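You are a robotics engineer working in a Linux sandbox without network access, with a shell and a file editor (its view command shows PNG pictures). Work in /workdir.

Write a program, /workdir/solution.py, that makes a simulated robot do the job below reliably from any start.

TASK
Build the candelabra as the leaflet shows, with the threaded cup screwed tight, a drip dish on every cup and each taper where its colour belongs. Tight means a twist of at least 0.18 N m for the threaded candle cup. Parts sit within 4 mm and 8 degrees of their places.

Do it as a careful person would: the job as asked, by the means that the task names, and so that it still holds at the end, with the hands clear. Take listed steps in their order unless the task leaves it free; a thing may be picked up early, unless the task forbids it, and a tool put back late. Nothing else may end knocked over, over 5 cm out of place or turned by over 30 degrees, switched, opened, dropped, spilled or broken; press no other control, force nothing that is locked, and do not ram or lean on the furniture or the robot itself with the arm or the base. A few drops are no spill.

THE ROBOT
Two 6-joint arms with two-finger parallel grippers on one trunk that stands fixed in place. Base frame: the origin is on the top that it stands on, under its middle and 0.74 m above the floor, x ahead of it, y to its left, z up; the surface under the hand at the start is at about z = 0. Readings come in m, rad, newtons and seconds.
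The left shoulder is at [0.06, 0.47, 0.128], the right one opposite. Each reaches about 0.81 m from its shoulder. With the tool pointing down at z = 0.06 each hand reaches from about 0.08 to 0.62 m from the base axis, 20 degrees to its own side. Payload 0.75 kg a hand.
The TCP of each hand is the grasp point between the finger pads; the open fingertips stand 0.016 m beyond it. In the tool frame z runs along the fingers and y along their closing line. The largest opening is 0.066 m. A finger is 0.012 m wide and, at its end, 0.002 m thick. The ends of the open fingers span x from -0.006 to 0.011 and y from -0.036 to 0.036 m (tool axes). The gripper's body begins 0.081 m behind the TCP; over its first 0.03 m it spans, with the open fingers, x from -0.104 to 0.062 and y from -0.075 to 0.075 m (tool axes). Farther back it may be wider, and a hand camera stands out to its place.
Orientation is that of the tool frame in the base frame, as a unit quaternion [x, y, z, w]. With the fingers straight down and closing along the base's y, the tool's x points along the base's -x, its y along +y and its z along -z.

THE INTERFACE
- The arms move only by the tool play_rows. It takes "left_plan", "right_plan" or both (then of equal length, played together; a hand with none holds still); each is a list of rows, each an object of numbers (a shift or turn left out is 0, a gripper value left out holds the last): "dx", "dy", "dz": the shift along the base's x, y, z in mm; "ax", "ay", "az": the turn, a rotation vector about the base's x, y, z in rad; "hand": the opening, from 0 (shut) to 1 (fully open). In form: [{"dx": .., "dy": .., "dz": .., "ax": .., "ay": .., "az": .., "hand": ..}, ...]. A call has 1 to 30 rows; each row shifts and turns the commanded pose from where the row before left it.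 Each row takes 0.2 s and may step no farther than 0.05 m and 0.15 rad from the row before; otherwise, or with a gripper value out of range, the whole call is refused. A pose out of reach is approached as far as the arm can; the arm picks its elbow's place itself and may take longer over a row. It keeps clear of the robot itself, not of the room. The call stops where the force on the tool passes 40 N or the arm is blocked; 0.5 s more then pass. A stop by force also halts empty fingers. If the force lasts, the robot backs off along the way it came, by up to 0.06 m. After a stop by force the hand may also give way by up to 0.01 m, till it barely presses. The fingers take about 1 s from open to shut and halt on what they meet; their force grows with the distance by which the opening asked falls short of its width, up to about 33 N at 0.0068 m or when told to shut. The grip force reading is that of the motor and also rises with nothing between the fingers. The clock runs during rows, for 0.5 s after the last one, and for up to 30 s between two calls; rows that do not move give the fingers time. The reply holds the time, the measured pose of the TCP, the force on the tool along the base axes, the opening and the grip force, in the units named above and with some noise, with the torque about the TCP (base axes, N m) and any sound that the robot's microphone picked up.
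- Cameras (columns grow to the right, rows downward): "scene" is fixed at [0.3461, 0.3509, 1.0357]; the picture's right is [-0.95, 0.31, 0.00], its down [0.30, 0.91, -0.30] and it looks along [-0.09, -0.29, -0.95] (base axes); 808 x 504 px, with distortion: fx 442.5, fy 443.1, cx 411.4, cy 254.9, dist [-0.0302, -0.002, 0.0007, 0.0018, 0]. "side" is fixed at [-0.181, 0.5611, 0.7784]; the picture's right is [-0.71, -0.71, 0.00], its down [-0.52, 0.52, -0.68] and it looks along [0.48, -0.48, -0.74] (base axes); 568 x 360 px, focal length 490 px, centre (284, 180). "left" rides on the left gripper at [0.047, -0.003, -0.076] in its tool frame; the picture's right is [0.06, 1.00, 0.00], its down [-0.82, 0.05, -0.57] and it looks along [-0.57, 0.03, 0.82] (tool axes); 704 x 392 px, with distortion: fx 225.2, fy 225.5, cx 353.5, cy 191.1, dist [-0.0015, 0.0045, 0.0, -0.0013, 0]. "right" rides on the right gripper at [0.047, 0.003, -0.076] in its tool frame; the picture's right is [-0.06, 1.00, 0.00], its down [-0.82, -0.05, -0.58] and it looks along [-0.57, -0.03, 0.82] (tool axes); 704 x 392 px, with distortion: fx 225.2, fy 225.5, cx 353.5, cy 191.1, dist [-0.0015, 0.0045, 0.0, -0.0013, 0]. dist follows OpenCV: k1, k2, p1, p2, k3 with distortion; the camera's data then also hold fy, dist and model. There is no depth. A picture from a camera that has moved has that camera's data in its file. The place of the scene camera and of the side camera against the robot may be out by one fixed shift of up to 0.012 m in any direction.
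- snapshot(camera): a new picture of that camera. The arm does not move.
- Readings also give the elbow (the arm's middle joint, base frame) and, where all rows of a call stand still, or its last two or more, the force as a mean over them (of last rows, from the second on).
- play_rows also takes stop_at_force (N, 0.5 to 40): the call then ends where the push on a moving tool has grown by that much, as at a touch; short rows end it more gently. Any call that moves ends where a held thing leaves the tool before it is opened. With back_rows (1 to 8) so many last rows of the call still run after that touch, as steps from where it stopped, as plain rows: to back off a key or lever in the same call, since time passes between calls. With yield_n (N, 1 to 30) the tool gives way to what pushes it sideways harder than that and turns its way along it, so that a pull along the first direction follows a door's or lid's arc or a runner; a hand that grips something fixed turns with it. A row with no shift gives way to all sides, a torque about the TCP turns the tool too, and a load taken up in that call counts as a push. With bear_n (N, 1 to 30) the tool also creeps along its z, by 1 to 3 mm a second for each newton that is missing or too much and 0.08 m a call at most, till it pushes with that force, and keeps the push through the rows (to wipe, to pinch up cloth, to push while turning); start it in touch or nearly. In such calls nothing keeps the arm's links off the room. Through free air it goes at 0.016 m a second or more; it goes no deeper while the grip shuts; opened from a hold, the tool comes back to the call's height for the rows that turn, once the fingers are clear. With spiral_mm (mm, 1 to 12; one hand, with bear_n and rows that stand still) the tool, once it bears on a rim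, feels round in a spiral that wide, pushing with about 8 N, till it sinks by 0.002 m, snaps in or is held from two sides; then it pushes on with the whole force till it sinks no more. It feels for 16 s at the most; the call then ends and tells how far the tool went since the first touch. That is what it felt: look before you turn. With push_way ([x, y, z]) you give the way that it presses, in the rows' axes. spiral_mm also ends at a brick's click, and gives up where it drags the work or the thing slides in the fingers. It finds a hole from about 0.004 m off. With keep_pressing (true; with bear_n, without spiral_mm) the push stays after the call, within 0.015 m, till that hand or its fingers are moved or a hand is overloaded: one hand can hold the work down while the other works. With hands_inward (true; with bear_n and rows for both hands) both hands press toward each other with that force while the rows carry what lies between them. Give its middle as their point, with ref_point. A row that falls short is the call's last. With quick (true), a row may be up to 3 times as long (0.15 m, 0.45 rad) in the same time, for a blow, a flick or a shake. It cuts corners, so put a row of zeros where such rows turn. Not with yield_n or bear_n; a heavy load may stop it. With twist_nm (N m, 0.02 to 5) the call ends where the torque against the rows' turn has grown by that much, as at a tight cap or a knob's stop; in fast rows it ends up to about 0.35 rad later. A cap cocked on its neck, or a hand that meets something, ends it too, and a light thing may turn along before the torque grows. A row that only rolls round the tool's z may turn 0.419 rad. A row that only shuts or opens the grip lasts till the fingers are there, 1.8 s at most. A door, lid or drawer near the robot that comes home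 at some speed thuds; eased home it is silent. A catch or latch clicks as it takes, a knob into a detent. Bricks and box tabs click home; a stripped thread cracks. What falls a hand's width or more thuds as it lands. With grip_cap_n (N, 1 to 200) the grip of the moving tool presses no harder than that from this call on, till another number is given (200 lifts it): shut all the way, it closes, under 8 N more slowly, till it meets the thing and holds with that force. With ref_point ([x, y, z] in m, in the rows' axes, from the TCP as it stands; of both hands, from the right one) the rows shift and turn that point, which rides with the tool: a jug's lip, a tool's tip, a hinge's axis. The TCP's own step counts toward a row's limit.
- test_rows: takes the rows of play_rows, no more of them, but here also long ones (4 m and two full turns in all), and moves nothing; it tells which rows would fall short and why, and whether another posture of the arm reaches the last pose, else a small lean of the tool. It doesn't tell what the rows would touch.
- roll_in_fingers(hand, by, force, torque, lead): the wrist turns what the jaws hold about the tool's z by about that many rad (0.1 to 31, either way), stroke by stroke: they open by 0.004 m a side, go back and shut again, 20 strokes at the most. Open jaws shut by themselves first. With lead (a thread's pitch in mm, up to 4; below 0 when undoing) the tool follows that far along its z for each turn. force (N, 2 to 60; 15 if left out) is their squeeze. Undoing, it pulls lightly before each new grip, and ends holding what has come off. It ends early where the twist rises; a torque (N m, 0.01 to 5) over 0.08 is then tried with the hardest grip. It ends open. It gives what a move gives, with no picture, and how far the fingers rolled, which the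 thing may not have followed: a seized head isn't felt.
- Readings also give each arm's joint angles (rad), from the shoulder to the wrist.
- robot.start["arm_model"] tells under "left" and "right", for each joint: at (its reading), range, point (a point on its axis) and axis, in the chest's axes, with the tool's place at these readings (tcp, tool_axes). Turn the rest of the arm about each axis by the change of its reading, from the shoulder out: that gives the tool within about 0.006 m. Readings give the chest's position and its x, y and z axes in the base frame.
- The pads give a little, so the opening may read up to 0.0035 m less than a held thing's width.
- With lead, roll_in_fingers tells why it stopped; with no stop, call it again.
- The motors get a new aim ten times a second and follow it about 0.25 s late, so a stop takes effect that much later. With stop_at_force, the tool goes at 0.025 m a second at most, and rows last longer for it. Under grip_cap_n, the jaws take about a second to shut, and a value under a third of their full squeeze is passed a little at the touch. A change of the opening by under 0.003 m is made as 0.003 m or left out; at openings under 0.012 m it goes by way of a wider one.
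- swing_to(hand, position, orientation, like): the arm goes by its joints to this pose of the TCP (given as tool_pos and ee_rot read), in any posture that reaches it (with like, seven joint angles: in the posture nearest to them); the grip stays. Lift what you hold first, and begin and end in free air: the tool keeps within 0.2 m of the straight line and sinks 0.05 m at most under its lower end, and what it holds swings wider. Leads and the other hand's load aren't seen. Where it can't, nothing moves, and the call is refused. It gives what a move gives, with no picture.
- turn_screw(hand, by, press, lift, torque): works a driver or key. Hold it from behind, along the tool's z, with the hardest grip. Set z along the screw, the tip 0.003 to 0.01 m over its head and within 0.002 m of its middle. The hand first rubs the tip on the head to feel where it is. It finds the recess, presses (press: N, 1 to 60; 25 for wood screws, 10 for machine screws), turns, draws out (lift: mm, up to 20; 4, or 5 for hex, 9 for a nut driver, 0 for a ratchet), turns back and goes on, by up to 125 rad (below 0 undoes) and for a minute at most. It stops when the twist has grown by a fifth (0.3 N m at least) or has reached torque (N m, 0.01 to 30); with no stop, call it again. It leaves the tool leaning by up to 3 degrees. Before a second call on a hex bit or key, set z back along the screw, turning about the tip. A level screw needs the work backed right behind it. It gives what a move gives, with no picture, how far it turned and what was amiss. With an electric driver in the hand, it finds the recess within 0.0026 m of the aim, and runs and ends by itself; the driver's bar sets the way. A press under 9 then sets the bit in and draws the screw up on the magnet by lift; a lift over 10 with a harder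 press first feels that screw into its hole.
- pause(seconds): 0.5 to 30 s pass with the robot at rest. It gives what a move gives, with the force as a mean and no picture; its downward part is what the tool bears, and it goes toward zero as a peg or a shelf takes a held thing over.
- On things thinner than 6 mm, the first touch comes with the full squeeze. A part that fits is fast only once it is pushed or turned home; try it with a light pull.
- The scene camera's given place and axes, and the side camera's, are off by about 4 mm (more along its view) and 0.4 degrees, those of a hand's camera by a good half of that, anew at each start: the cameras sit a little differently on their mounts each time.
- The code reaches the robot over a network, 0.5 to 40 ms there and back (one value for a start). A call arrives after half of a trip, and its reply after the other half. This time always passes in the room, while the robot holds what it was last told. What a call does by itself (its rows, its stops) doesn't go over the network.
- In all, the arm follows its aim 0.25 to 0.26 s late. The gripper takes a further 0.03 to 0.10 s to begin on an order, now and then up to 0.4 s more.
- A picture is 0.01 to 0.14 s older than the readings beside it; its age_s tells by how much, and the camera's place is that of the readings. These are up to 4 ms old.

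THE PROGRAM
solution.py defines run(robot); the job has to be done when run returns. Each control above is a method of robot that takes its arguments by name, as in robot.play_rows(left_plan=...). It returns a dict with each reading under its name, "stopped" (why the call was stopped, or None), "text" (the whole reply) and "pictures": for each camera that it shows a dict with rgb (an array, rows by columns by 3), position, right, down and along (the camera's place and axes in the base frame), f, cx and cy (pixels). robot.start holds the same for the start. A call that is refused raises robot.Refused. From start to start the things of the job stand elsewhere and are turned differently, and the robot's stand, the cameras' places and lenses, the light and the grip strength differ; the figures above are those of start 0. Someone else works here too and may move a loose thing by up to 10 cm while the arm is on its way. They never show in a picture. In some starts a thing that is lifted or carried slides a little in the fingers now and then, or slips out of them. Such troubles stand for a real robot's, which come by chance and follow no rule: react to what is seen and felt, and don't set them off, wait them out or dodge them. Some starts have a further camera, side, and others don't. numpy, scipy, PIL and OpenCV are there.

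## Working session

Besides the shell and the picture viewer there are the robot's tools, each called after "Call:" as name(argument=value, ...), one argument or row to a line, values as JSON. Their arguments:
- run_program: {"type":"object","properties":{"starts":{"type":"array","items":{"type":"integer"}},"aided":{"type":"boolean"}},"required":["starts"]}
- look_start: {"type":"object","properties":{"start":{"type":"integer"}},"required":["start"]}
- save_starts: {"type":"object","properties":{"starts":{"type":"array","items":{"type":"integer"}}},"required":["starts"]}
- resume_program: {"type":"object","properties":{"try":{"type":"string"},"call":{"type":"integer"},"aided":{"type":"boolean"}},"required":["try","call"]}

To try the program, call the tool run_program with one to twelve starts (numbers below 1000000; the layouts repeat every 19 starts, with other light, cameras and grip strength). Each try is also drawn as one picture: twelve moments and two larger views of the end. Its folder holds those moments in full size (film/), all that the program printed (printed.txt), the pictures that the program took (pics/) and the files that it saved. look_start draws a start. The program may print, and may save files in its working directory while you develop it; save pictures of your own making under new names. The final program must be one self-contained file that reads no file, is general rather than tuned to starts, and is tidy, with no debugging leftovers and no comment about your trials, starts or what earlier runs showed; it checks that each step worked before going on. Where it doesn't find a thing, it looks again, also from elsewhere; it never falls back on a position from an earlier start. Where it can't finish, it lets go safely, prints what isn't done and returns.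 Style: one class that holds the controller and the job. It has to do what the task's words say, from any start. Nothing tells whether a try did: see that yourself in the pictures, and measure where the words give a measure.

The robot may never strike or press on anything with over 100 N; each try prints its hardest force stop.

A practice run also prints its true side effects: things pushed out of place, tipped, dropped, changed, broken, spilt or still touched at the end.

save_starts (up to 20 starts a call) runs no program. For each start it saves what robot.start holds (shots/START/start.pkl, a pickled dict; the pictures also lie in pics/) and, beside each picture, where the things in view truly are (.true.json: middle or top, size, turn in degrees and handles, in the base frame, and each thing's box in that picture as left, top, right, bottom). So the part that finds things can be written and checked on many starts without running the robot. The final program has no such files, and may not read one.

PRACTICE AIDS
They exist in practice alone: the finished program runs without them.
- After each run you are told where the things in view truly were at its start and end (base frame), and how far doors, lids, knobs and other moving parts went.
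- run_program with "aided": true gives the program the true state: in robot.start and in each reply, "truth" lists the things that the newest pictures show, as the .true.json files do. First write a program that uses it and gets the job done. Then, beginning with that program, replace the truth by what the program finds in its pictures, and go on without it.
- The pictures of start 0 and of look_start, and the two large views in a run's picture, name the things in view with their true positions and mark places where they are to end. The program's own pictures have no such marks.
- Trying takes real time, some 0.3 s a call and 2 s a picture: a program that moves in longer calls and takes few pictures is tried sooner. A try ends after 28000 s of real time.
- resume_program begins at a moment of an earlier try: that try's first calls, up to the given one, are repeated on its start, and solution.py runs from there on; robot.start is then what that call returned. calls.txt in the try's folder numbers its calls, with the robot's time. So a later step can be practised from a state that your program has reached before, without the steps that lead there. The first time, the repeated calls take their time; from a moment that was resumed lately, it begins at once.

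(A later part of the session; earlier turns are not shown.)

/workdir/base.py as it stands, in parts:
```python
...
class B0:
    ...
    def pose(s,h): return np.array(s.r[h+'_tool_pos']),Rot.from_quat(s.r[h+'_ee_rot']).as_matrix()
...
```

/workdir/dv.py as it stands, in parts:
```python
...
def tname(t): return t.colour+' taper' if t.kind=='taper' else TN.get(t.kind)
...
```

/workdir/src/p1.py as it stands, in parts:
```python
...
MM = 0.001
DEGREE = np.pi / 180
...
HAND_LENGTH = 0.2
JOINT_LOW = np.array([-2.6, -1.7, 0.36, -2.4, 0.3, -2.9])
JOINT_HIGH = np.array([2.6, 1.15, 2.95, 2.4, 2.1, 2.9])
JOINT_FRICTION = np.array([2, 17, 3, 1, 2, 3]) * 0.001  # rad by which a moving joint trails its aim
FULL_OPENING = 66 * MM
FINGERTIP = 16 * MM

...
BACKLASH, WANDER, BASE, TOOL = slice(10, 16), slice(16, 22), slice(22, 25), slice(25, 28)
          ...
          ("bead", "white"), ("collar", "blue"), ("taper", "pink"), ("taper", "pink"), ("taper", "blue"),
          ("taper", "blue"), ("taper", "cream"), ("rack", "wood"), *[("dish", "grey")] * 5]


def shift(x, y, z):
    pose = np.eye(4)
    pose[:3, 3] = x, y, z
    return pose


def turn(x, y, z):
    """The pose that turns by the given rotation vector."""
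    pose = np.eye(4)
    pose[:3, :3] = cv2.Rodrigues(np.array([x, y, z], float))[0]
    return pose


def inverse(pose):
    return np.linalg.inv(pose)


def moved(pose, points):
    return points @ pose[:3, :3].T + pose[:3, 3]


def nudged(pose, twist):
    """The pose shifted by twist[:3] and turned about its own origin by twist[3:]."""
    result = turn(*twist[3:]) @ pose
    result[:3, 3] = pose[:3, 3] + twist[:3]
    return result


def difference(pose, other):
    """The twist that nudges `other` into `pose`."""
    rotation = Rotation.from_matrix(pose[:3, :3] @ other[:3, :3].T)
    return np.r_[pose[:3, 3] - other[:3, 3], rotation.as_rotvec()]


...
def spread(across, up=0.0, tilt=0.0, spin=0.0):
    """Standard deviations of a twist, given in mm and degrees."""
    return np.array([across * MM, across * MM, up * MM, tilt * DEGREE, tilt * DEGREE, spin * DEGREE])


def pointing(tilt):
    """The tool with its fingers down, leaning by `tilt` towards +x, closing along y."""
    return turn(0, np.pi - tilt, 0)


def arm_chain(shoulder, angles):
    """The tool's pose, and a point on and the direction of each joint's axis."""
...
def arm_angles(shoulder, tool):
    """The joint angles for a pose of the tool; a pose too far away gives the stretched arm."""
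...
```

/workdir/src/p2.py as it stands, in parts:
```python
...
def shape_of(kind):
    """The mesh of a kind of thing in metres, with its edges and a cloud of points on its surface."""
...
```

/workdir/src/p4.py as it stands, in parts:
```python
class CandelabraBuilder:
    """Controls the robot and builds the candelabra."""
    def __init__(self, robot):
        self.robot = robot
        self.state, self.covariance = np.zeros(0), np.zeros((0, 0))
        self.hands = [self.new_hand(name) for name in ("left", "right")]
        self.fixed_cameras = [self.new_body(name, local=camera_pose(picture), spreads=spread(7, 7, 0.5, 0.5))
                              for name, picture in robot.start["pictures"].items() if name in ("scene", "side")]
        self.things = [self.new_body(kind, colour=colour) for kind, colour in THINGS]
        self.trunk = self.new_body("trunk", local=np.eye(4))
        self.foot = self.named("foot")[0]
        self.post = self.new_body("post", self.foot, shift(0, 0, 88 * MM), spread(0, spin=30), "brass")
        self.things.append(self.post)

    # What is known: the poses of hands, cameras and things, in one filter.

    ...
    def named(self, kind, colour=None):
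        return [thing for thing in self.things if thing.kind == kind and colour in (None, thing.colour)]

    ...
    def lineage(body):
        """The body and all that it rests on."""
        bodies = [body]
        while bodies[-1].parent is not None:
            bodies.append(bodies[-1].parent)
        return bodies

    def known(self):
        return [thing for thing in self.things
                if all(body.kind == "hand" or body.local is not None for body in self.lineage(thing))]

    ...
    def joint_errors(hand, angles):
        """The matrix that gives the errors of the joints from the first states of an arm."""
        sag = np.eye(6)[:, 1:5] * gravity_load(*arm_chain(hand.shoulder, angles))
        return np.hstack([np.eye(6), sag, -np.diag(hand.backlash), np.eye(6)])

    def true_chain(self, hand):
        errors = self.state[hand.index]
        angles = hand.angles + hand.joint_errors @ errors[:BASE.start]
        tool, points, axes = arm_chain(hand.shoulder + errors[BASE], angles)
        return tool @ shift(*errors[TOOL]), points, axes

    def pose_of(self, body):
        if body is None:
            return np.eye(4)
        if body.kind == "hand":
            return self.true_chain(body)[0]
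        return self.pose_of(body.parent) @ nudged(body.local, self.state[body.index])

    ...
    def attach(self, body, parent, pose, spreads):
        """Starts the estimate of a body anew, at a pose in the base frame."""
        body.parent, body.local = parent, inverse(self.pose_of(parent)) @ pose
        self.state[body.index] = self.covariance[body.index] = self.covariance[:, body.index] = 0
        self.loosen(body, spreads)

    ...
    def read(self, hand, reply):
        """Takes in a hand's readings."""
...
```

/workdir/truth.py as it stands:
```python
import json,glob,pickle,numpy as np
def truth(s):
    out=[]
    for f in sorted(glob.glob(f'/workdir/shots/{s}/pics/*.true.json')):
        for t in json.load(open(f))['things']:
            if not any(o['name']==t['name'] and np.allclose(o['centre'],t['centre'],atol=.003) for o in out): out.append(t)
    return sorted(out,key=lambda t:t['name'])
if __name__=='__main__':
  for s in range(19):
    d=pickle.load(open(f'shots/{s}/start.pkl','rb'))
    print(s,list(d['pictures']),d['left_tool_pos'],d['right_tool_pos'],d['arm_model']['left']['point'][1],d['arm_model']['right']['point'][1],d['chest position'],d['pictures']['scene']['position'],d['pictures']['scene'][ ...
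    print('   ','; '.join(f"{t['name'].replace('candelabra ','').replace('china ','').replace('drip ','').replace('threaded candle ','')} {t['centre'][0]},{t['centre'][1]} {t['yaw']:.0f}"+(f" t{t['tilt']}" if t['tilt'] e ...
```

```bash
cd /workdir && df -h . | tail -1; ls runs/007_start3 runs/007_start3/pics | head -20; du -sh runs
python - <<'EOF'
s=open('/workdir/src/p1.py').read()
s=s.replace('''JOINT_LOW = np.array([-2.6, -1.7, 0.36, -2.4, 0.3, -2.9])''','''JOINT_LOW = np.array([-2.6, -1.6, 0.5, -2.4, 0.3, -2.9])''')
s=s.replace('''np.array([2, 17, 3, 1, 2, 3]) * 0.001''','''np.array([2, 15, 3, 1, 2, 3]) * 0.001''')
s=s.replace('''*[("dish", "grey")] * 5]
''','''*[("dish", "grey")] * 5]

# How a part is held: its width there, the heights on its axis at which it may be taken, and how far
# behind the fingertips that place lies (mm).
GRIPS = {"foot": (40, (62,), 10), "long arm": (36, (11,), 7), "short arm": (36, (11,), 7), "bead": (40, (12,), 8),
         "collar": (44, (6.5,), 3.5), "cup": (27, (35,), 9), "dish": (54, (6.5,), 3.5), "taper": (19, (80, 100), 14)}
GRIP_FORCE = 20
HOVER = 60 * MM
TIGHTENING_TORQUE = 0.28
''')
open('/workdir/src/p1.py','w').write(s)
s=open('/workdir/src/p4.py').read()
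s=s.replace("spreads=spread(7, 7, 0.5, 0.5)","spreads=spread(8, 8, 0.5, 0.5)")
s=s.replace('''        self.things.append(self.post)
''','''        self.things.append(self.post)
        self.steps = self.leaflet_steps()
''')
open('/workdir/src/p4.py','w').write(s)
EOF
cat >> src/p3.py <<'EOF'
@lru_cache(maxsize=None)
def hand_spheres(opening):
    """Spheres (x, y, z, radius) that cover the gripper, for an opening in whole mm."""
    finger = shape_of("first finger").cloud
    finger = finger[np.unique(np.round(finger / (7 * MM)), axis=0, return_index=True)[1]]
    finger = np.c_[finger + [0, opening * MM / 2, 0], np.zeros(len(finger))]
    spheres = [finger, finger * [1, -1, 1, 1], [[0, 0, z, 0.04] for z in (-0.14, -0.17, -0.2)]]
    for box in (((-32, 32), (-75, 75), (-125, -76)), ((-104, -30), (-28, 28), (-150, -81)),
                ((30, 66), (-25, 25), (-120, -66))):
        grid = np.meshgrid(*[np.linspace(low + 10, high - 10, (high - low) // 20 + 1) for low, high in box], [14])
        spheres.append(np.stack(grid, axis=-1).reshape(-1, 4) * MM)
    return np.vstack(spheres)


def link_spheres(points):
    """Spheres that cover the upper arm and the forearm."""
    centres = np.vstack([np.linspace(points[1], points[2], 8), np.linspace(points[2], points[3], 9)])
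    return np.c_[centres, np.full(len(centres), 0.045)]


def placed(pose, spheres):
    return np.c_[moved(pose, spheres[:, :3]), spheres[:, 3]]


def clearance(obstacles, spheres, floor=0.0):
    """The smallest gap between the spheres and the obstacles or the table, up to some 40 mm."""
    gaps = obstacles.query(spheres[:, :3], distance_upper_bound=0.09)[0] - spheres[:, 3]
    return min(gaps.min(), (spheres[:, 2] - spheres[:, 3]).min() - floor, 0.04)


def strain(angles):
    """How awkward a posture is; infinite beyond the joints' limits."""
    margins = np.minimum(angles - JOINT_LOW, JOINT_HIGH - angles)
    if margins.min() < 0:
        return np.inf
    return np.exp(-margins / 0.2).sum() + 0.15 * angles[3] ** 2 + 0.08 * angles[5] ** 2


def grasps_of(kind, upright=False):
    """The ways to hold a part: the tool's pose in the part's frame, and how much each is disliked."""
    _, heights, depth = GRIPS[kind]
    if upright:
        return [(shift(0, 0, heights[0] * MM) @ pointing(0) @ shift(0, 0, depth * MM - FINGERTIP), 0.0)]
    tilts = (-55, -45, -35, 0, 35, 45, 55) if kind == "cup" else (-20, 0, 15, 27, 40, 52)
    azimuths = range(-90, 90, 15) if kind.endswith("arm") else (0,)
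    return [(turn(0, 0, azimuth * DEGREE) @ shift(0, 0, height * MM) @ pointing(tilt * DEGREE)
             @ shift(-2 * MM, 0, depth * MM - FINGERTIP),
             0.1 * rank + (kind != "cup") * ((tilt - 25) / 25) ** 2 + 0.5 * (azimuth / 90) ** 2)
            for rank, height in enumerate(heights) for tilt in tilts for azimuth in azimuths]


def spins_of(kind):
    """The turns about its own axis that leave a part as it is."""
    return [turn(0, 0, angle * DEGREE) for angle in range(0, 360, 180 if kind.endswith("arm") else 15)]


def opening_for(kind):
    return min(GRIPS[kind][0] + 20, int(FULL_OPENING / MM))


EOF
cat > src/p5.py <<'EOF'

    # Moving.

    def play(self, hand, aims, opening=None, **options):
        """Sends the arm through joint aims, one to a row; tells whether nothing stopped it."""
        for first in range(0, len(aims), 30):
            poses = [arm_chain(hand.shoulder, aim)[0] for aim in [hand.aim, *aims[first:first + 30]]]
            rows = [dict(zip(("dx", "dy", "dz", "ax", "ay", "az"), map(float, difference(after, before) * ROW_UNITS)))
                    for before, after in zip(poses, poses[1:])]
            if opening is not None:
                rows[0]["hand"] = min(opening * MM / FULL_OPENING, 1.0)
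            hand.aim = aims[first:first + 30][-1]
            if self.take_reply(self.robot.play_rows(**{hand.name + "_plan": rows}, **options)):
                hand.lead, hand.aim = np.zeros(6), hand.angles + hand.bias
                return False
        return True

    def take_reply(self, reply):
        for hand in self.hands:
            self.read(hand, reply)
        return reply["stopped"]

    def follow(self, hand, postures, touching=False, **options):
        """Moves through joint readings, leading each joint by its friction."""
        aims = []
        for before, after in zip([hand.angles, *postures], postures):
            step = after - before
            hand.lead = np.where(np.abs(step) > 0.0004, JOINT_FRICTION * np.sign(step), hand.lead)
            if not aims:
                aims.append(before + hand.bias + hand.lead)
            aims.append(after + hand.bias + hand.lead)
        arrived = self.play(hand, aims, **options)
        if arrived and not touching:
            hand.bias = hand.aim - hand.lead - hand.angles
        return arrived

    def angles_for(self, hand, tool):
        """The joint readings at which the tool truly has this pose."""
        errors = self.state[hand.index]
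        angles = arm_angles(hand.shoulder + errors[BASE], tool @ shift(*-errors[TOOL]))
        angles = angles - self.joint_errors(hand, angles) @ errors[:BASE.start]
        backlash = np.clip(hand.backlash + (angles - hand.angles) / 0.005, -1, 1)
        return angles + errors[BACKLASH] * (backlash - hand.backlash)

    def glide(self, hand, tool, step=12 * MM, **options):
        """Moves the tool along a straight line."""
        start = self.pose_of(hand)
        twist = difference(tool, start)
        count = int(max(np.linalg.norm(twist[:3]) / step, np.linalg.norm(twist[3:]) / 0.06)) + 1
        postures = [self.angles_for(hand, nudged(start, twist * (row + 1) / count)) for row in range(count)]
        return self.follow(hand, postures, **options)

    def reach(self, hand, tool, tolerance=1.2 * MM):
        """Glides to a pose in free air and makes up for what the soft joints fall short."""
        for _ in range(4):
            if not self.glide(hand, tool):
                return False
            if np.linalg.norm(difference(tool, self.pose_of(hand))[:3]) < tolerance:
                break
        return True

    def rise(self, hand, height, **options):
        """Lifts the tool straight up, as far as the arm's reach allows."""
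        while height > 5 * MM and self.angles_for(hand, shift(0, 0, height) @ self.pose_of(hand))[2] < 0.35:
            height -= 5 * MM
        return self.glide(hand, shift(0, 0, height) @ self.pose_of(hand), **options)

    def set_opening(self, hand, opening):
        return self.play(hand, [hand.aim], opening, grip_cap_n=GRIP_FORCE)

    def travel(self, hand, tool, opening=None):
        """Takes the tool to a pose by a way that keeps clear of everything known."""
        postures = self.free_way(hand, self.angles_for(hand, tool), opening)
        return postures is not None and self.follow(hand, postures, opening=opening)

    # Planning.

    def layout(self):
        """The kind and pose of everything that isn't in a hand, by id."""
        return {id(thing): (thing.kind, self.pose_of(thing)) for thing in [*self.known(), self.trunk]
                if self.lineage(thing)[-1].kind != "hand"}

    @staticmethod
    def obstacles(layout, extra=np.zeros((0, 3))):
        return cKDTree(np.vstack([extra, *(moved(pose, shape_of(kind).cloud) for kind, pose in layout.values())]),
                       balanced_tree=False)

    def load_of(self, hand):
        return [thing for thing in self.known() if self.lineage(thing)[-1] is hand]

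    def free_way(self, hand, goal, opening):
        """Postures, one to a row, that lead to the goal without touching anything."""
        other = self.hands[hand is self.hands[0]]
        tool, points, _ = self.true_chain(other)
        partner = np.vstack([placed(tool, hand_spheres(66)), link_spheres(points)])
        shell = np.vstack([partner[:, :3] + partner[:, 3:] * way for way in (*np.eye(3), *-np.eye(3))])
        obstacles = self.obstacles(self.layout(), shell)
        spheres = hand_spheres(max(int(hand.gap / MM), opening or 0))
        for thing in self.load_of(hand):
            cloud = moved(inverse(self.pose_of(hand)) @ self.pose_of(thing), shape_of(thing.kind).cloud[::4])
            spheres = np.vstack([spheres, np.c_[cloud, np.zeros(len(cloud))]])
        errors = hand.joint_errors @ self.state[hand.index][:BASE.start]

        def room(angles):
            tool, points, _ = arm_chain(hand.shoulder, angles + errors)
            return clearance(obstacles, np.vstack([placed(tool, spheres), link_spheres(points)]))

        start, random = hand.angles, np.random.default_rng(0)
        ends = [arm_chain(hand.shoulder, angles)[0] for angles in (start, goal)]
        ways = [[start, goal]]
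        for scale in np.linspace(0.2, 1.0, 120):
            lifts = random.normal([0, 0, 0.1, 0, 0, 0], [0.07, 0.07, 0.06, 0.15, 0.15, 0.15], (2, 6)) * scale
            vias = [arm_angles(hand.shoulder, nudged(end, lift)) for end, lift in zip(ends, lifts)]
            vias.append(arm_angles(hand.shoulder, nudged(arm_chain(hand.shoulder, (start + goal) / 2)[0], lifts.sum(axis=0))))
            ways += [[start, *chosen, goal] for chosen in (vias[:1], vias[1:2], vias[2:], vias[:2])
                     if all(strain(via) < np.inf for via in chosen)]
        ways.sort(key=lambda way: sum(self.rows_between(*leg) for leg in zip(way, way[1:])))
        rooms = room(start), room(goal)
        for wanted in (0.03, 0.018, 0.01):
            for way in ways:
                postures = np.vstack([np.linspace(before, after, int(self.rows_between(before, after)) + 2)[1:]
                                      for before, after in zip(way, way[1:])])
                checks = np.vstack([postures[:-1], (postures + np.vstack([start, postures[:-1]])) / 2])
                if all(room(angles) > min(wanted, *(end - 3 * MM + 0.004 * self.rows_between(angles, fixed)
                                                    for end, fixed in zip(rooms, (start, goal))))
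                       for angles in random.permutation(checks)):
                    return list(postures)
        return None

    @staticmethod
    def rows_between(before, after):
        """Enough rows for a move of the joints that no row is too long or turns too far."""
        step = np.abs(after - before)
        return max(np.linalg.norm(step * [0.65, 0.65, 0.5, 0.15, 0.2, 0]) / 0.03, np.linalg.norm(step) / 0.075)

    def best_pose(self, hand, kind, pose, grasp, lift, obstacles):
        """The cost and the tool's pose of the best way round to hold a part so, with room to lift it."""
        options = []
        for spin in spins_of(kind):
            tool = pose @ spin @ grasp
            if abs(tool[2, 1]) < 0.14 and tool[2, 2] < -0.45:
                options.append((sum(strain(arm_angles(hand.shoulder, shift(0, 0, z) @ tool)) for z in (0, lift)), tool))
        best, spheres = (np.inf, None), hand_spheres(opening_for(kind))
        for cost, tool in sorted(options, key=lambda option: option[0]):
            if cost >= best[0]:
                break
            links = link_spheres(arm_chain(hand.shoulder, arm_angles(hand.shoulder, tool))[1])
            room = clearance(obstacles, np.vstack([*(placed(shift(0, 0, z) @ tool, spheres) for z in (0, lift / 2, lift)),
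                                                   links]), floor=-7 * MM)
            if room > 3 * MM and placed(tool, spheres)[spheres[:, 3] > 0, 2].min() > 16 * MM:
                best = min(best, (cost + 3 * np.exp(-room / (4 * MM)), tool), key=lambda option: option[0])
        return best

    def transfer(self, part, source, target, lift, layout, upright=False):
        """The best way to take a part from one pose to another with one hand, if there is any."""
        before = self.obstacles({**layout, id(part): (part.kind, source)})
        after = self.obstacles({key: entry for key, entry in layout.items() if key != id(part)})
        best = Record(cost=np.inf)
        for grasp, dislike in sorted(grasps_of(part.kind, upright), key=lambda entry: entry[1]):
            for hand in self.hands:
                if dislike >= best.cost or max(np.linalg.norm(pose[:3, 3] - hand.shoulder) for pose in (source, target)) > 0.8:
                    continue
                first, take = self.best_pose(hand, part.kind, source, grasp, HOVER, before)
                if dislike + first / 2 < best.cost:
                    second, give = self.best_pose(hand, part.kind, target, grasp, lift, after)
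                    if dislike + first / 2 + second < best.cost:
                        best = Record(cost=dislike + first / 2 + second, hand=hand, part=part, source=source,
                                      take=take, grasp=grasp, target=give @ inverse(grasp))
        return best if best.cost < np.inf else None

    def free_spots(self, part, layout):
        """Places on the table with room around them for a part, those that both hands reach first."""
        obstacles = self.obstacles({key: entry for key, entry in layout.items() if key != id(part)})
        spots = np.stack(np.meshgrid(np.arange(0.1, 0.5, 0.02), np.arange(-0.36, 0.37, 0.02), [0]), axis=-1).reshape(-1, 3)
        flat = cKDTree(obstacles.data[obstacles.data[:, 2] < 0.3, :2])
        room = flat.query(spots[:, :2])[0] - np.abs(shape_of(part.kind).vertices[:, :2]).max()
        reaches = np.array([np.linalg.norm(spots[:, :2] - hand.shoulder[:2], axis=1) for hand in self.hands])
        cost = np.maximum(reaches.max(axis=0), 0.52) + 2 * np.maximum(0.07 - room, 0)
        cost[(room < 0.025) | (reaches.min(axis=0) < 0.24)] = np.inf
        chosen = []
        while len(chosen) < 8 and cost.min() < np.inf:
            chosen.append(spots[cost.argmin()])
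            cost[np.linalg.norm(spots - chosen[-1], axis=1) < 0.07] = np.inf
        return [shift(*spot) for spot in chosen]

    def routes(self, part, source, target, lift, layout):
        """Transfers that bring a part to its seat: directly, or set down once or twice on the way."""
        upright = part.kind == "cup"
        direct = self.transfer(part, source, target, lift, layout, upright)
        if direct:
            return [direct]
        spots, options = self.free_spots(part, layout), []
        yaws = range(0, 180, 45) if part.kind.endswith("arm") else (0,)
        stands = [spot @ turn(0, 0, yaw * DEGREE) for spot in spots for yaw in yaws]
        lasts = []
        for stand in stands:
            last = self.transfer(part, stand, target, lift, layout, upright)
            first = last and self.transfer(part, source, stand, HOVER, layout)
            lasts += [last] if last else []
            options += [[first, last]] if first else []
            if len(options) == 3:
                break
        if not options and source[2, 2] < 0.5:
            lying = shift(*-source[:3, 3] * [1, 1, 0]) @ source
            for between in (spot @ turn(0, 0, yaw * DEGREE) @ lying for spot in spots[:4] for yaw in range(0, 360, 60)):
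                first = self.transfer(part, source, between, HOVER, layout)
                for last in lasts[:2] if first else []:
                    second = self.transfer(part, between, last.source, HOVER, layout)
                    options += [[first, second, last]] if second else []
                if len(options) >= 3:
                    break
        return min(options, key=lambda route: sum(leg.cost for leg in route), default=None)
EOF
sed -i 's/^FINGERTIP = 16 \* MM/FINGERTIP = 16 * MM\nROW_UNITS = np.array([1000, 1000, 1000, 1, 1, 1])/' src/p1.py
cat > src/p6.py <<'EOF'

    def leaflet_steps(self):
        """What goes where, in the leaflet's order; `entry` is how far above its seat a part meets its holder."""
        def step(kind, holder, place, entry, colour=None):
            return Record(kind=kind, colour=colour, holder=holder, place=place, entry=entry * MM, part=None)

        long_arm, short_arm, cup = (self.named(kind)[0] for kind in ("long arm", "short arm", "cup"))
        steps = [step("long arm", self.post, np.eye(4), 68), step("bead", self.post, shift(0, 0, 18 * MM), 50),
                 step("short arm", self.post, shift(0, 0, 42 * MM) @ turn(0, 0, np.pi / 2), 26),
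                 step("collar", self.post, shift(0, 0, 60 * MM), 8), step("cup", self.post, shift(0, 0, 70 * MM), 12)]
        cups = [(long_arm, 110, "blue"), (long_arm, -110, "blue"), (short_arm, 80, "pink"), (short_arm, -80, "pink"),
                (cup, 0, "cream")]
        steps += [step("dish", holder, shift(x * MM, 0, 20 * MM), 26) for holder, x, _ in cups]
        return steps + [step("taper", holder, shift(x * MM, 0, 22 * MM), 24, colour) for holder, x, colour in cups]

    @staticmethod
    def lift_for(step):
        """How far above its seat a part is brought before it is lined up."""
        return step.entry + (14 * MM if step.kind != "cup" and step.holder.kind == "post" else 0) + 20 * MM

    def best_route(self, step, layout, used):
        """The cheapest route for any of the loose parts that suit a step."""
        seat, lift = layout[id(step.holder)][1] @ step.place, self.lift_for(step)
        parts = [part for part in self.named(step.kind, step.colour) if id(part) in layout and id(part) not in used]
        direct = [self.transfer(part, layout[id(part)][1], seat, lift, layout, part.kind == "cup") for part in parts]
        routes = [[leg] for leg in direct if leg] or [self.routes(part, layout[id(part)][1], seat, lift, layout) for part in parts]
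        return min(filter(None, routes), key=lambda route: sum(leg.cost for leg in route), default=None)

    def rehearse(self, layout, limit):
        """The cost of all steps that are left, gone through in the mind; infinite if one can't be done."""
        layout, used, cost = dict(layout), {id(step.part) for step in self.steps}, 0
        for step in (step for step in self.steps if step.part is None):
            route = self.best_route(step, layout, used)
            cost += sum(leg.cost + 2 for leg in route) if route else np.inf
            if cost >= limit:
                return np.inf
            layout[id(route[-1].part)] = step.kind, route[-1].target
            used.add(id(route[-1].part))
        return cost
EOF
cat > a13.py <<'EOF'
from dv import *
def true_builder(s):
    d=pickle.load(open(f'shots/{s}/start.pkl','rb'));b=CandelabraBuilder(Record(start=d));T=truth(s)
    for th in b.things:
        c=[t for t in T if t['name']==tname(th)]
        if not c: continue
        t=c[0];T.remove(t);P=turn(0,0,t['yaw']*DEGREE)@(turn(0,-np.pi/2,0) if t['tilt']>45 else np.eye(4));P[:3,3]=t['centre']-P[:3,2]*t['size'][2]/2
        if th.kind=='taper':
            P[2,3]=.008
            if th.colour=='cream': b.attach(b.named('rack')[0],None,shift(0,0,-.008)@P,np.zeros(6))
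        b.attach(th,None,P,np.zeros(6))
    if s in LEAF: b.attach(b.named('leaflet')[0],None,LEAF[s],np.zeros(6))
    return b
import os
LEAF=pickle.load(open('leaf.pkl','rb')) if os.path.exists('leaf.pkl') else {}
if __name__=='__main__':
  for s in eval(sys.argv[1]):
    b=true_builder(s)
    for k in(0,1):
        L=b.layout();L[id(b.post)]=('post',L[id(b.post)][1]@turn(0,0,k*np.pi/2));used=set();out=[];t0=time.time()
        for st in b.steps:
            r=b.best_route(st,L,used)
            out.append(st.kind[:2]+':'+('+'.join('%s%.0f/%.1f'%(l.hand.name[0],np.degrees(np.arccos(-l.grasp[2,2]))*np.sign(l.grasp[2,0]),l.cost) for l in r) if r else 'XXXX'))
            p=r[-1].part if r else [p for p in b.named(st.kind,st.colour) if id(p) not in used][0]
            L[id(p)]=(st.kind,L[id(st.holder)][1]@st.place);used.add(id(p))
        print(s,k,'%.0fs'%(time.time()-t0),' '.join(out),flush=True)
EOF
python a13.py "range(0,3)"
```

```text
/dev/vda        252G  2.1G   80G   3% /
runs/007_start3:
calls.txt
film
film.png
log.pkl
pics
printed.txt
solution.py

runs/007_start3/pics:
000_left.json
000_left.png
000_right.json
000_right.png
000_scene.json
000_scene.png
000_side.json
000_side.png
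004_scene.json
004_scene.png
210M	runs
0 0 11s lo:l-15/1.1 be:l-27/0.6 sh:l-15/0.8 co:l-15/0.6 cu:l-55/2.2+l-0/0.5 di:r-27/0.8 di:r-27/1.4 di:r-15/0.8 di:l-40/2.1 di:r-27/1.1 ta:r-27/0.5 ta:r-40/1.2 ta:r-27/0.4 ta:l-40/1.2 ta:r-40/1.1
0 1 12s lo:l-15/1.0 be:r-27/1.0 sh:l-15/1.0 co:l-15/0.7 cu:l-55/2.1+l-0/0.5 di:r-15/0.6 di:l-15/0.7 di:l-40/2.2 di:r-27/1.0 di:r-27/1.1 ta:r-27/0.4 ta:r-52/2.9 ta:r-40/1.1 ta:r-27/0.6 ta:r-40/1.0
1 0 32s lo:l-15/0.9 be:l-15/0.6 sh:l-15/0.8 co:l-15/0.6 cu:XXXX di:l-27/1.0 di:r-40/2.3 di:r-27/0.9 di:r-15/1.5+l-15/0.6 di:XXXX ta:l-27/1.0 ta:r-40/1.6 ta:r-27/0.5 ta:r-15/0.5+l-27/0.3 ta:r-40/2.0
1 1 13s lo:l-15/0.9 be:l-27/1.2 sh:l-15/0.9 co:l-15/0.6 cu:XXXX di:r-15/0.7 di:l-40/1.9 di:r-40/2.4 di:r-27/1.7 di:l-40/2.3 ta:r-27/0.4 ta:r-15/0.5+l-27/0.4 ta:l-40/1.4 ta:r-40/1.2 ta:r-40/1.6
2 0 13s lo:l-15/1.1 be:l-15/0.9 sh:l-15/0.6 co:l-15/0.8 cu:XXXX di:l-15/0.8 di:l-15/0.8 di:l-15/0.8 di:r-15/0.8 di:r-27/1.1 ta:l-27/0.5 ta:r-27/0.5 ta:l-40/1.6 ta:r-27/0.4 ta:r-40/1.0
2 1 12s lo:l-15/0.9 be:l-15/0.9 sh:l-15/0.9 co:l-15/0.8 cu:XXXX di:l-15/0.7 di:r-15/0.8 di:l-15/0.8 di:l-15/1.0 di:r-27/1.1 ta:l-27/1.0 ta:r-27/0.4 ta:r-27/0.5 ta:l-40/1.0 ta:r-40/1.0
```

```bash
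cd /workdir && cat > a14.py <<'EOF'
from a13 import *
b=true_builder(int(sys.argv[1]));L=b.layout();used=set()
for st in b.steps[:4]:
    p=b.named(st.kind)[0];L[id(p)]=(st.kind,L[id(st.holder)][1]@st.place)
st=b.steps[4];cup=b.named('cup')[0];seat=L[id(b.post)][1]@st.place
for sp in b.free_spots(cup,L):
    l=b.transfer(cup,sp,seat,b.lift_for(st),L,True);f=b.transfer(cup,L[id(cup)][1],sp,HOVER,L)
    print(sp[:2,3],l and l.cost,f and f.cost)
ob=b.obstacles(L);h=b.hands[0];g=grasps_of('cup',True)[0][0]
for sp in spins_of('cup')[::3]:
    t=seat@sp@g;S=placed(t,hand_spheres(47));gaps=ob.query(S[:,:3])[0]-S[:,3]
    print(arm_angles(h.shoulder,t),gaps.min(),S[gaps.argmin()])
EOF
python a14.py 2
```

```text
[0.1  0.02] 1.0155702515212617 None
[0.1  0.12] 0.6221445538430113 None
[ 0.2  -0.02] None None
[0.16 0.16] 0.653629768578901 None
[ 0.24 -0.08] None None
[0.1 0.2] 0.6532676903853556 None
[ 0.32 -0.1 ] None None
[ 0.14 -0.2 ] None None
[-1.08  0.38  1.14  0.    1.62 -1.24] 0.027040116940205996 [0.28 0.03 0.18 0.  ]
[-1.08  0.38  1.14  0.    1.62 -2.02] 0.027040116940206006 [0.26 0.07 0.18 0.  ]
[-1.08  0.38  1.14  0.    1.62 -2.81] 0.027088058277303085 [0.3  0.06 0.18 0.  ]
[-1.08  0.38  1.14 -0.    1.62  2.69] 0.027040116940205985 [0.27 0.03 0.18 0.  ]
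[-1.08  0.38  1.14 -0.    1.62  1.9 ] 0.027040116940205996 [0.28 0.08 0.18 0.  ]
[-1.08  0.38  1.14 -0.    1.62  1.12] 0.027088058277303075 [0.26 0.08 0.18 0.  ]
[-1.08  0.38  1.14 -0.    1.62  0.33] 0.027040116940206003 [0.25 0.06 0.18 0.  ]
[-1.08  0.38  1.14  0.    1.62 -0.45] 0.027040116940205982 [0.29 0.08 0.18 0.  ]
```

```bash
cd /workdir && cat >> a14.py <<'EOF'
print()
for P in (L[id(cup)][1],shift(.16,.16,0)):
 ob=b.obstacles({**L,id(cup):('cup',P)})
 for g,_ in grasps_of('cup'):
  for sp in spins_of('cup')[::12]:
    t=P@sp@g
    if t[2,2]>-.45: continue
    S=placed(t,hand_spheres(47));gaps=ob.query(S[:,:3])[0]-S[:,3]
    print(g[:3,2],arm_angles(h.shoulder,t),round(gaps.min(),4),S[gaps.argmin()],S[S[:,3]>0,2].min().round(3),b.best_pose(h,'cup',P,g,HOVER,ob)[0])
EOF
python a14.py 2 | tail -22
```

```text
[-1.08  0.38  1.14  0.    1.62 -0.45] 0.027040116940205982 [0.29 0.08 0.18 0.  ]

[-0.82  0.   -0.57] [-0.85  0.26  2.1  -0.6   1.16  2.38] -0.0044 [0.25 0.13 0.12 0.01] 0.056 inf
[-0.71  0.   -0.71] [-0.79  0.35  2.06 -0.69  1.28  2.49] -0.0062 [0.26 0.13 0.12 0.01] 0.04 inf
[-0.57  0.   -0.82] [-0.73  0.45  2.01 -0.77  1.41  2.58] 0.0074 [0.27 0.14 0.11 0.01] 0.022 inf
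[ 0.57  0.   -0.82] [-0.73  0.46  2.01 -0.77  1.4  -0.56] -0.0102 [0.31 0.23 0.01 0.01] -0.003 inf
[ 0.71  0.   -0.71] [-0.78  0.36  2.05 -0.69  1.28 -0.64] -0.0034 [0.26 0.13 0.12 0.01] 0.02 inf
[ 0.82  0.   -0.57] [-0.85  0.27  2.09 -0.6   1.16 -0.76] -0.0048 [0.25 0.13 0.12 0.01] 0.044 inf
[-0.82  0.   -0.57] [-0.85  0.5   1.84 -0.67  1.55 -0.57] -0.0174 [0.28 0.16 0.12 0.04] 0.013 inf
[-0.82  0.   -0.57] [-1.8   0.3   2.23  1.03  1.2   0.65] 0.0102 [0.16 0.14 0.04 0.  ] 0.013 inf
[-0.71  0.   -0.71] [-0.9   0.41  1.89 -0.59  1.43 -0.63] -0.0285 [0.27 0.16 0.14 0.04] 0.036 0.6152786826043901
[-0.71  0.   -0.71] [-1.72  0.21  2.23  0.91  1.08  0.81] 0.0101 [0.16 0.13 0.03 0.  ] 0.036 0.6152786826043901
[-0.57  0.   -0.82] [-0.95  0.31  1.95 -0.51  1.3  -0.71] -0.0299 [0.26 0.16 0.18 0.04] 0.06 0.5265366059275534
[-0.57  0.   -0.82] [-1.64  0.14  2.23  0.76  0.98  1.  ] 0.0101 [0.16 0.19 0.03 0.  ] 0.06 0.5265366059275534
[ 0.  0. -1.] [-1.25  0.09  2.12  0.    0.93 -1.25] -0.013 [0.26 0.14 0.17 0.01] 0.118 0.512080037286964
[ 0.  0. -1.] [-1.26  0.09  2.13 -0.    0.93  1.88] 0.0088 [0.16 0.13 0.03 0.  ] 0.118 0.512080037286964
[ 0.57  0.   -0.82] [-1.63  0.13  2.22  0.76  0.98 -2.13] 0.0083 [0.16 0.19 0.03 0.  ] 0.072 1.3475435103127122
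[ 0.57  0.   -0.82] [-0.96  0.3   1.95 -0.51  1.3   2.43] -0.0283 [0.26 0.16 0.18 0.04] 0.072 1.3475435103127122
[ 0.71  0.   -0.71] [-1.72  0.2   2.23  0.92  1.08 -2.32] 0.0086 [0.16 0.13 0.03 0.  ] 0.056 1.5755432061041157
[ 0.71  0.   -0.71] [-0.9   0.4   1.9  -0.6   1.43  2.51] -0.0306 [0.26 0.16 0.14 0.04] 0.056 1.5755432061041157
[ 0.82  0.   -0.57] [-1.79  0.29  2.23  1.03  1.2  -2.48] 0.0094 [0.17 0.13 0.03 0.  ] 0.038 1.8108495101917357
[ 0.82  0.   -0.57] [-0.86  0.49  1.85 -0.67  1.56  2.57] -0.02 [0.28 0.16 0.12 0.04] 0.038 1.8108495101917357
```

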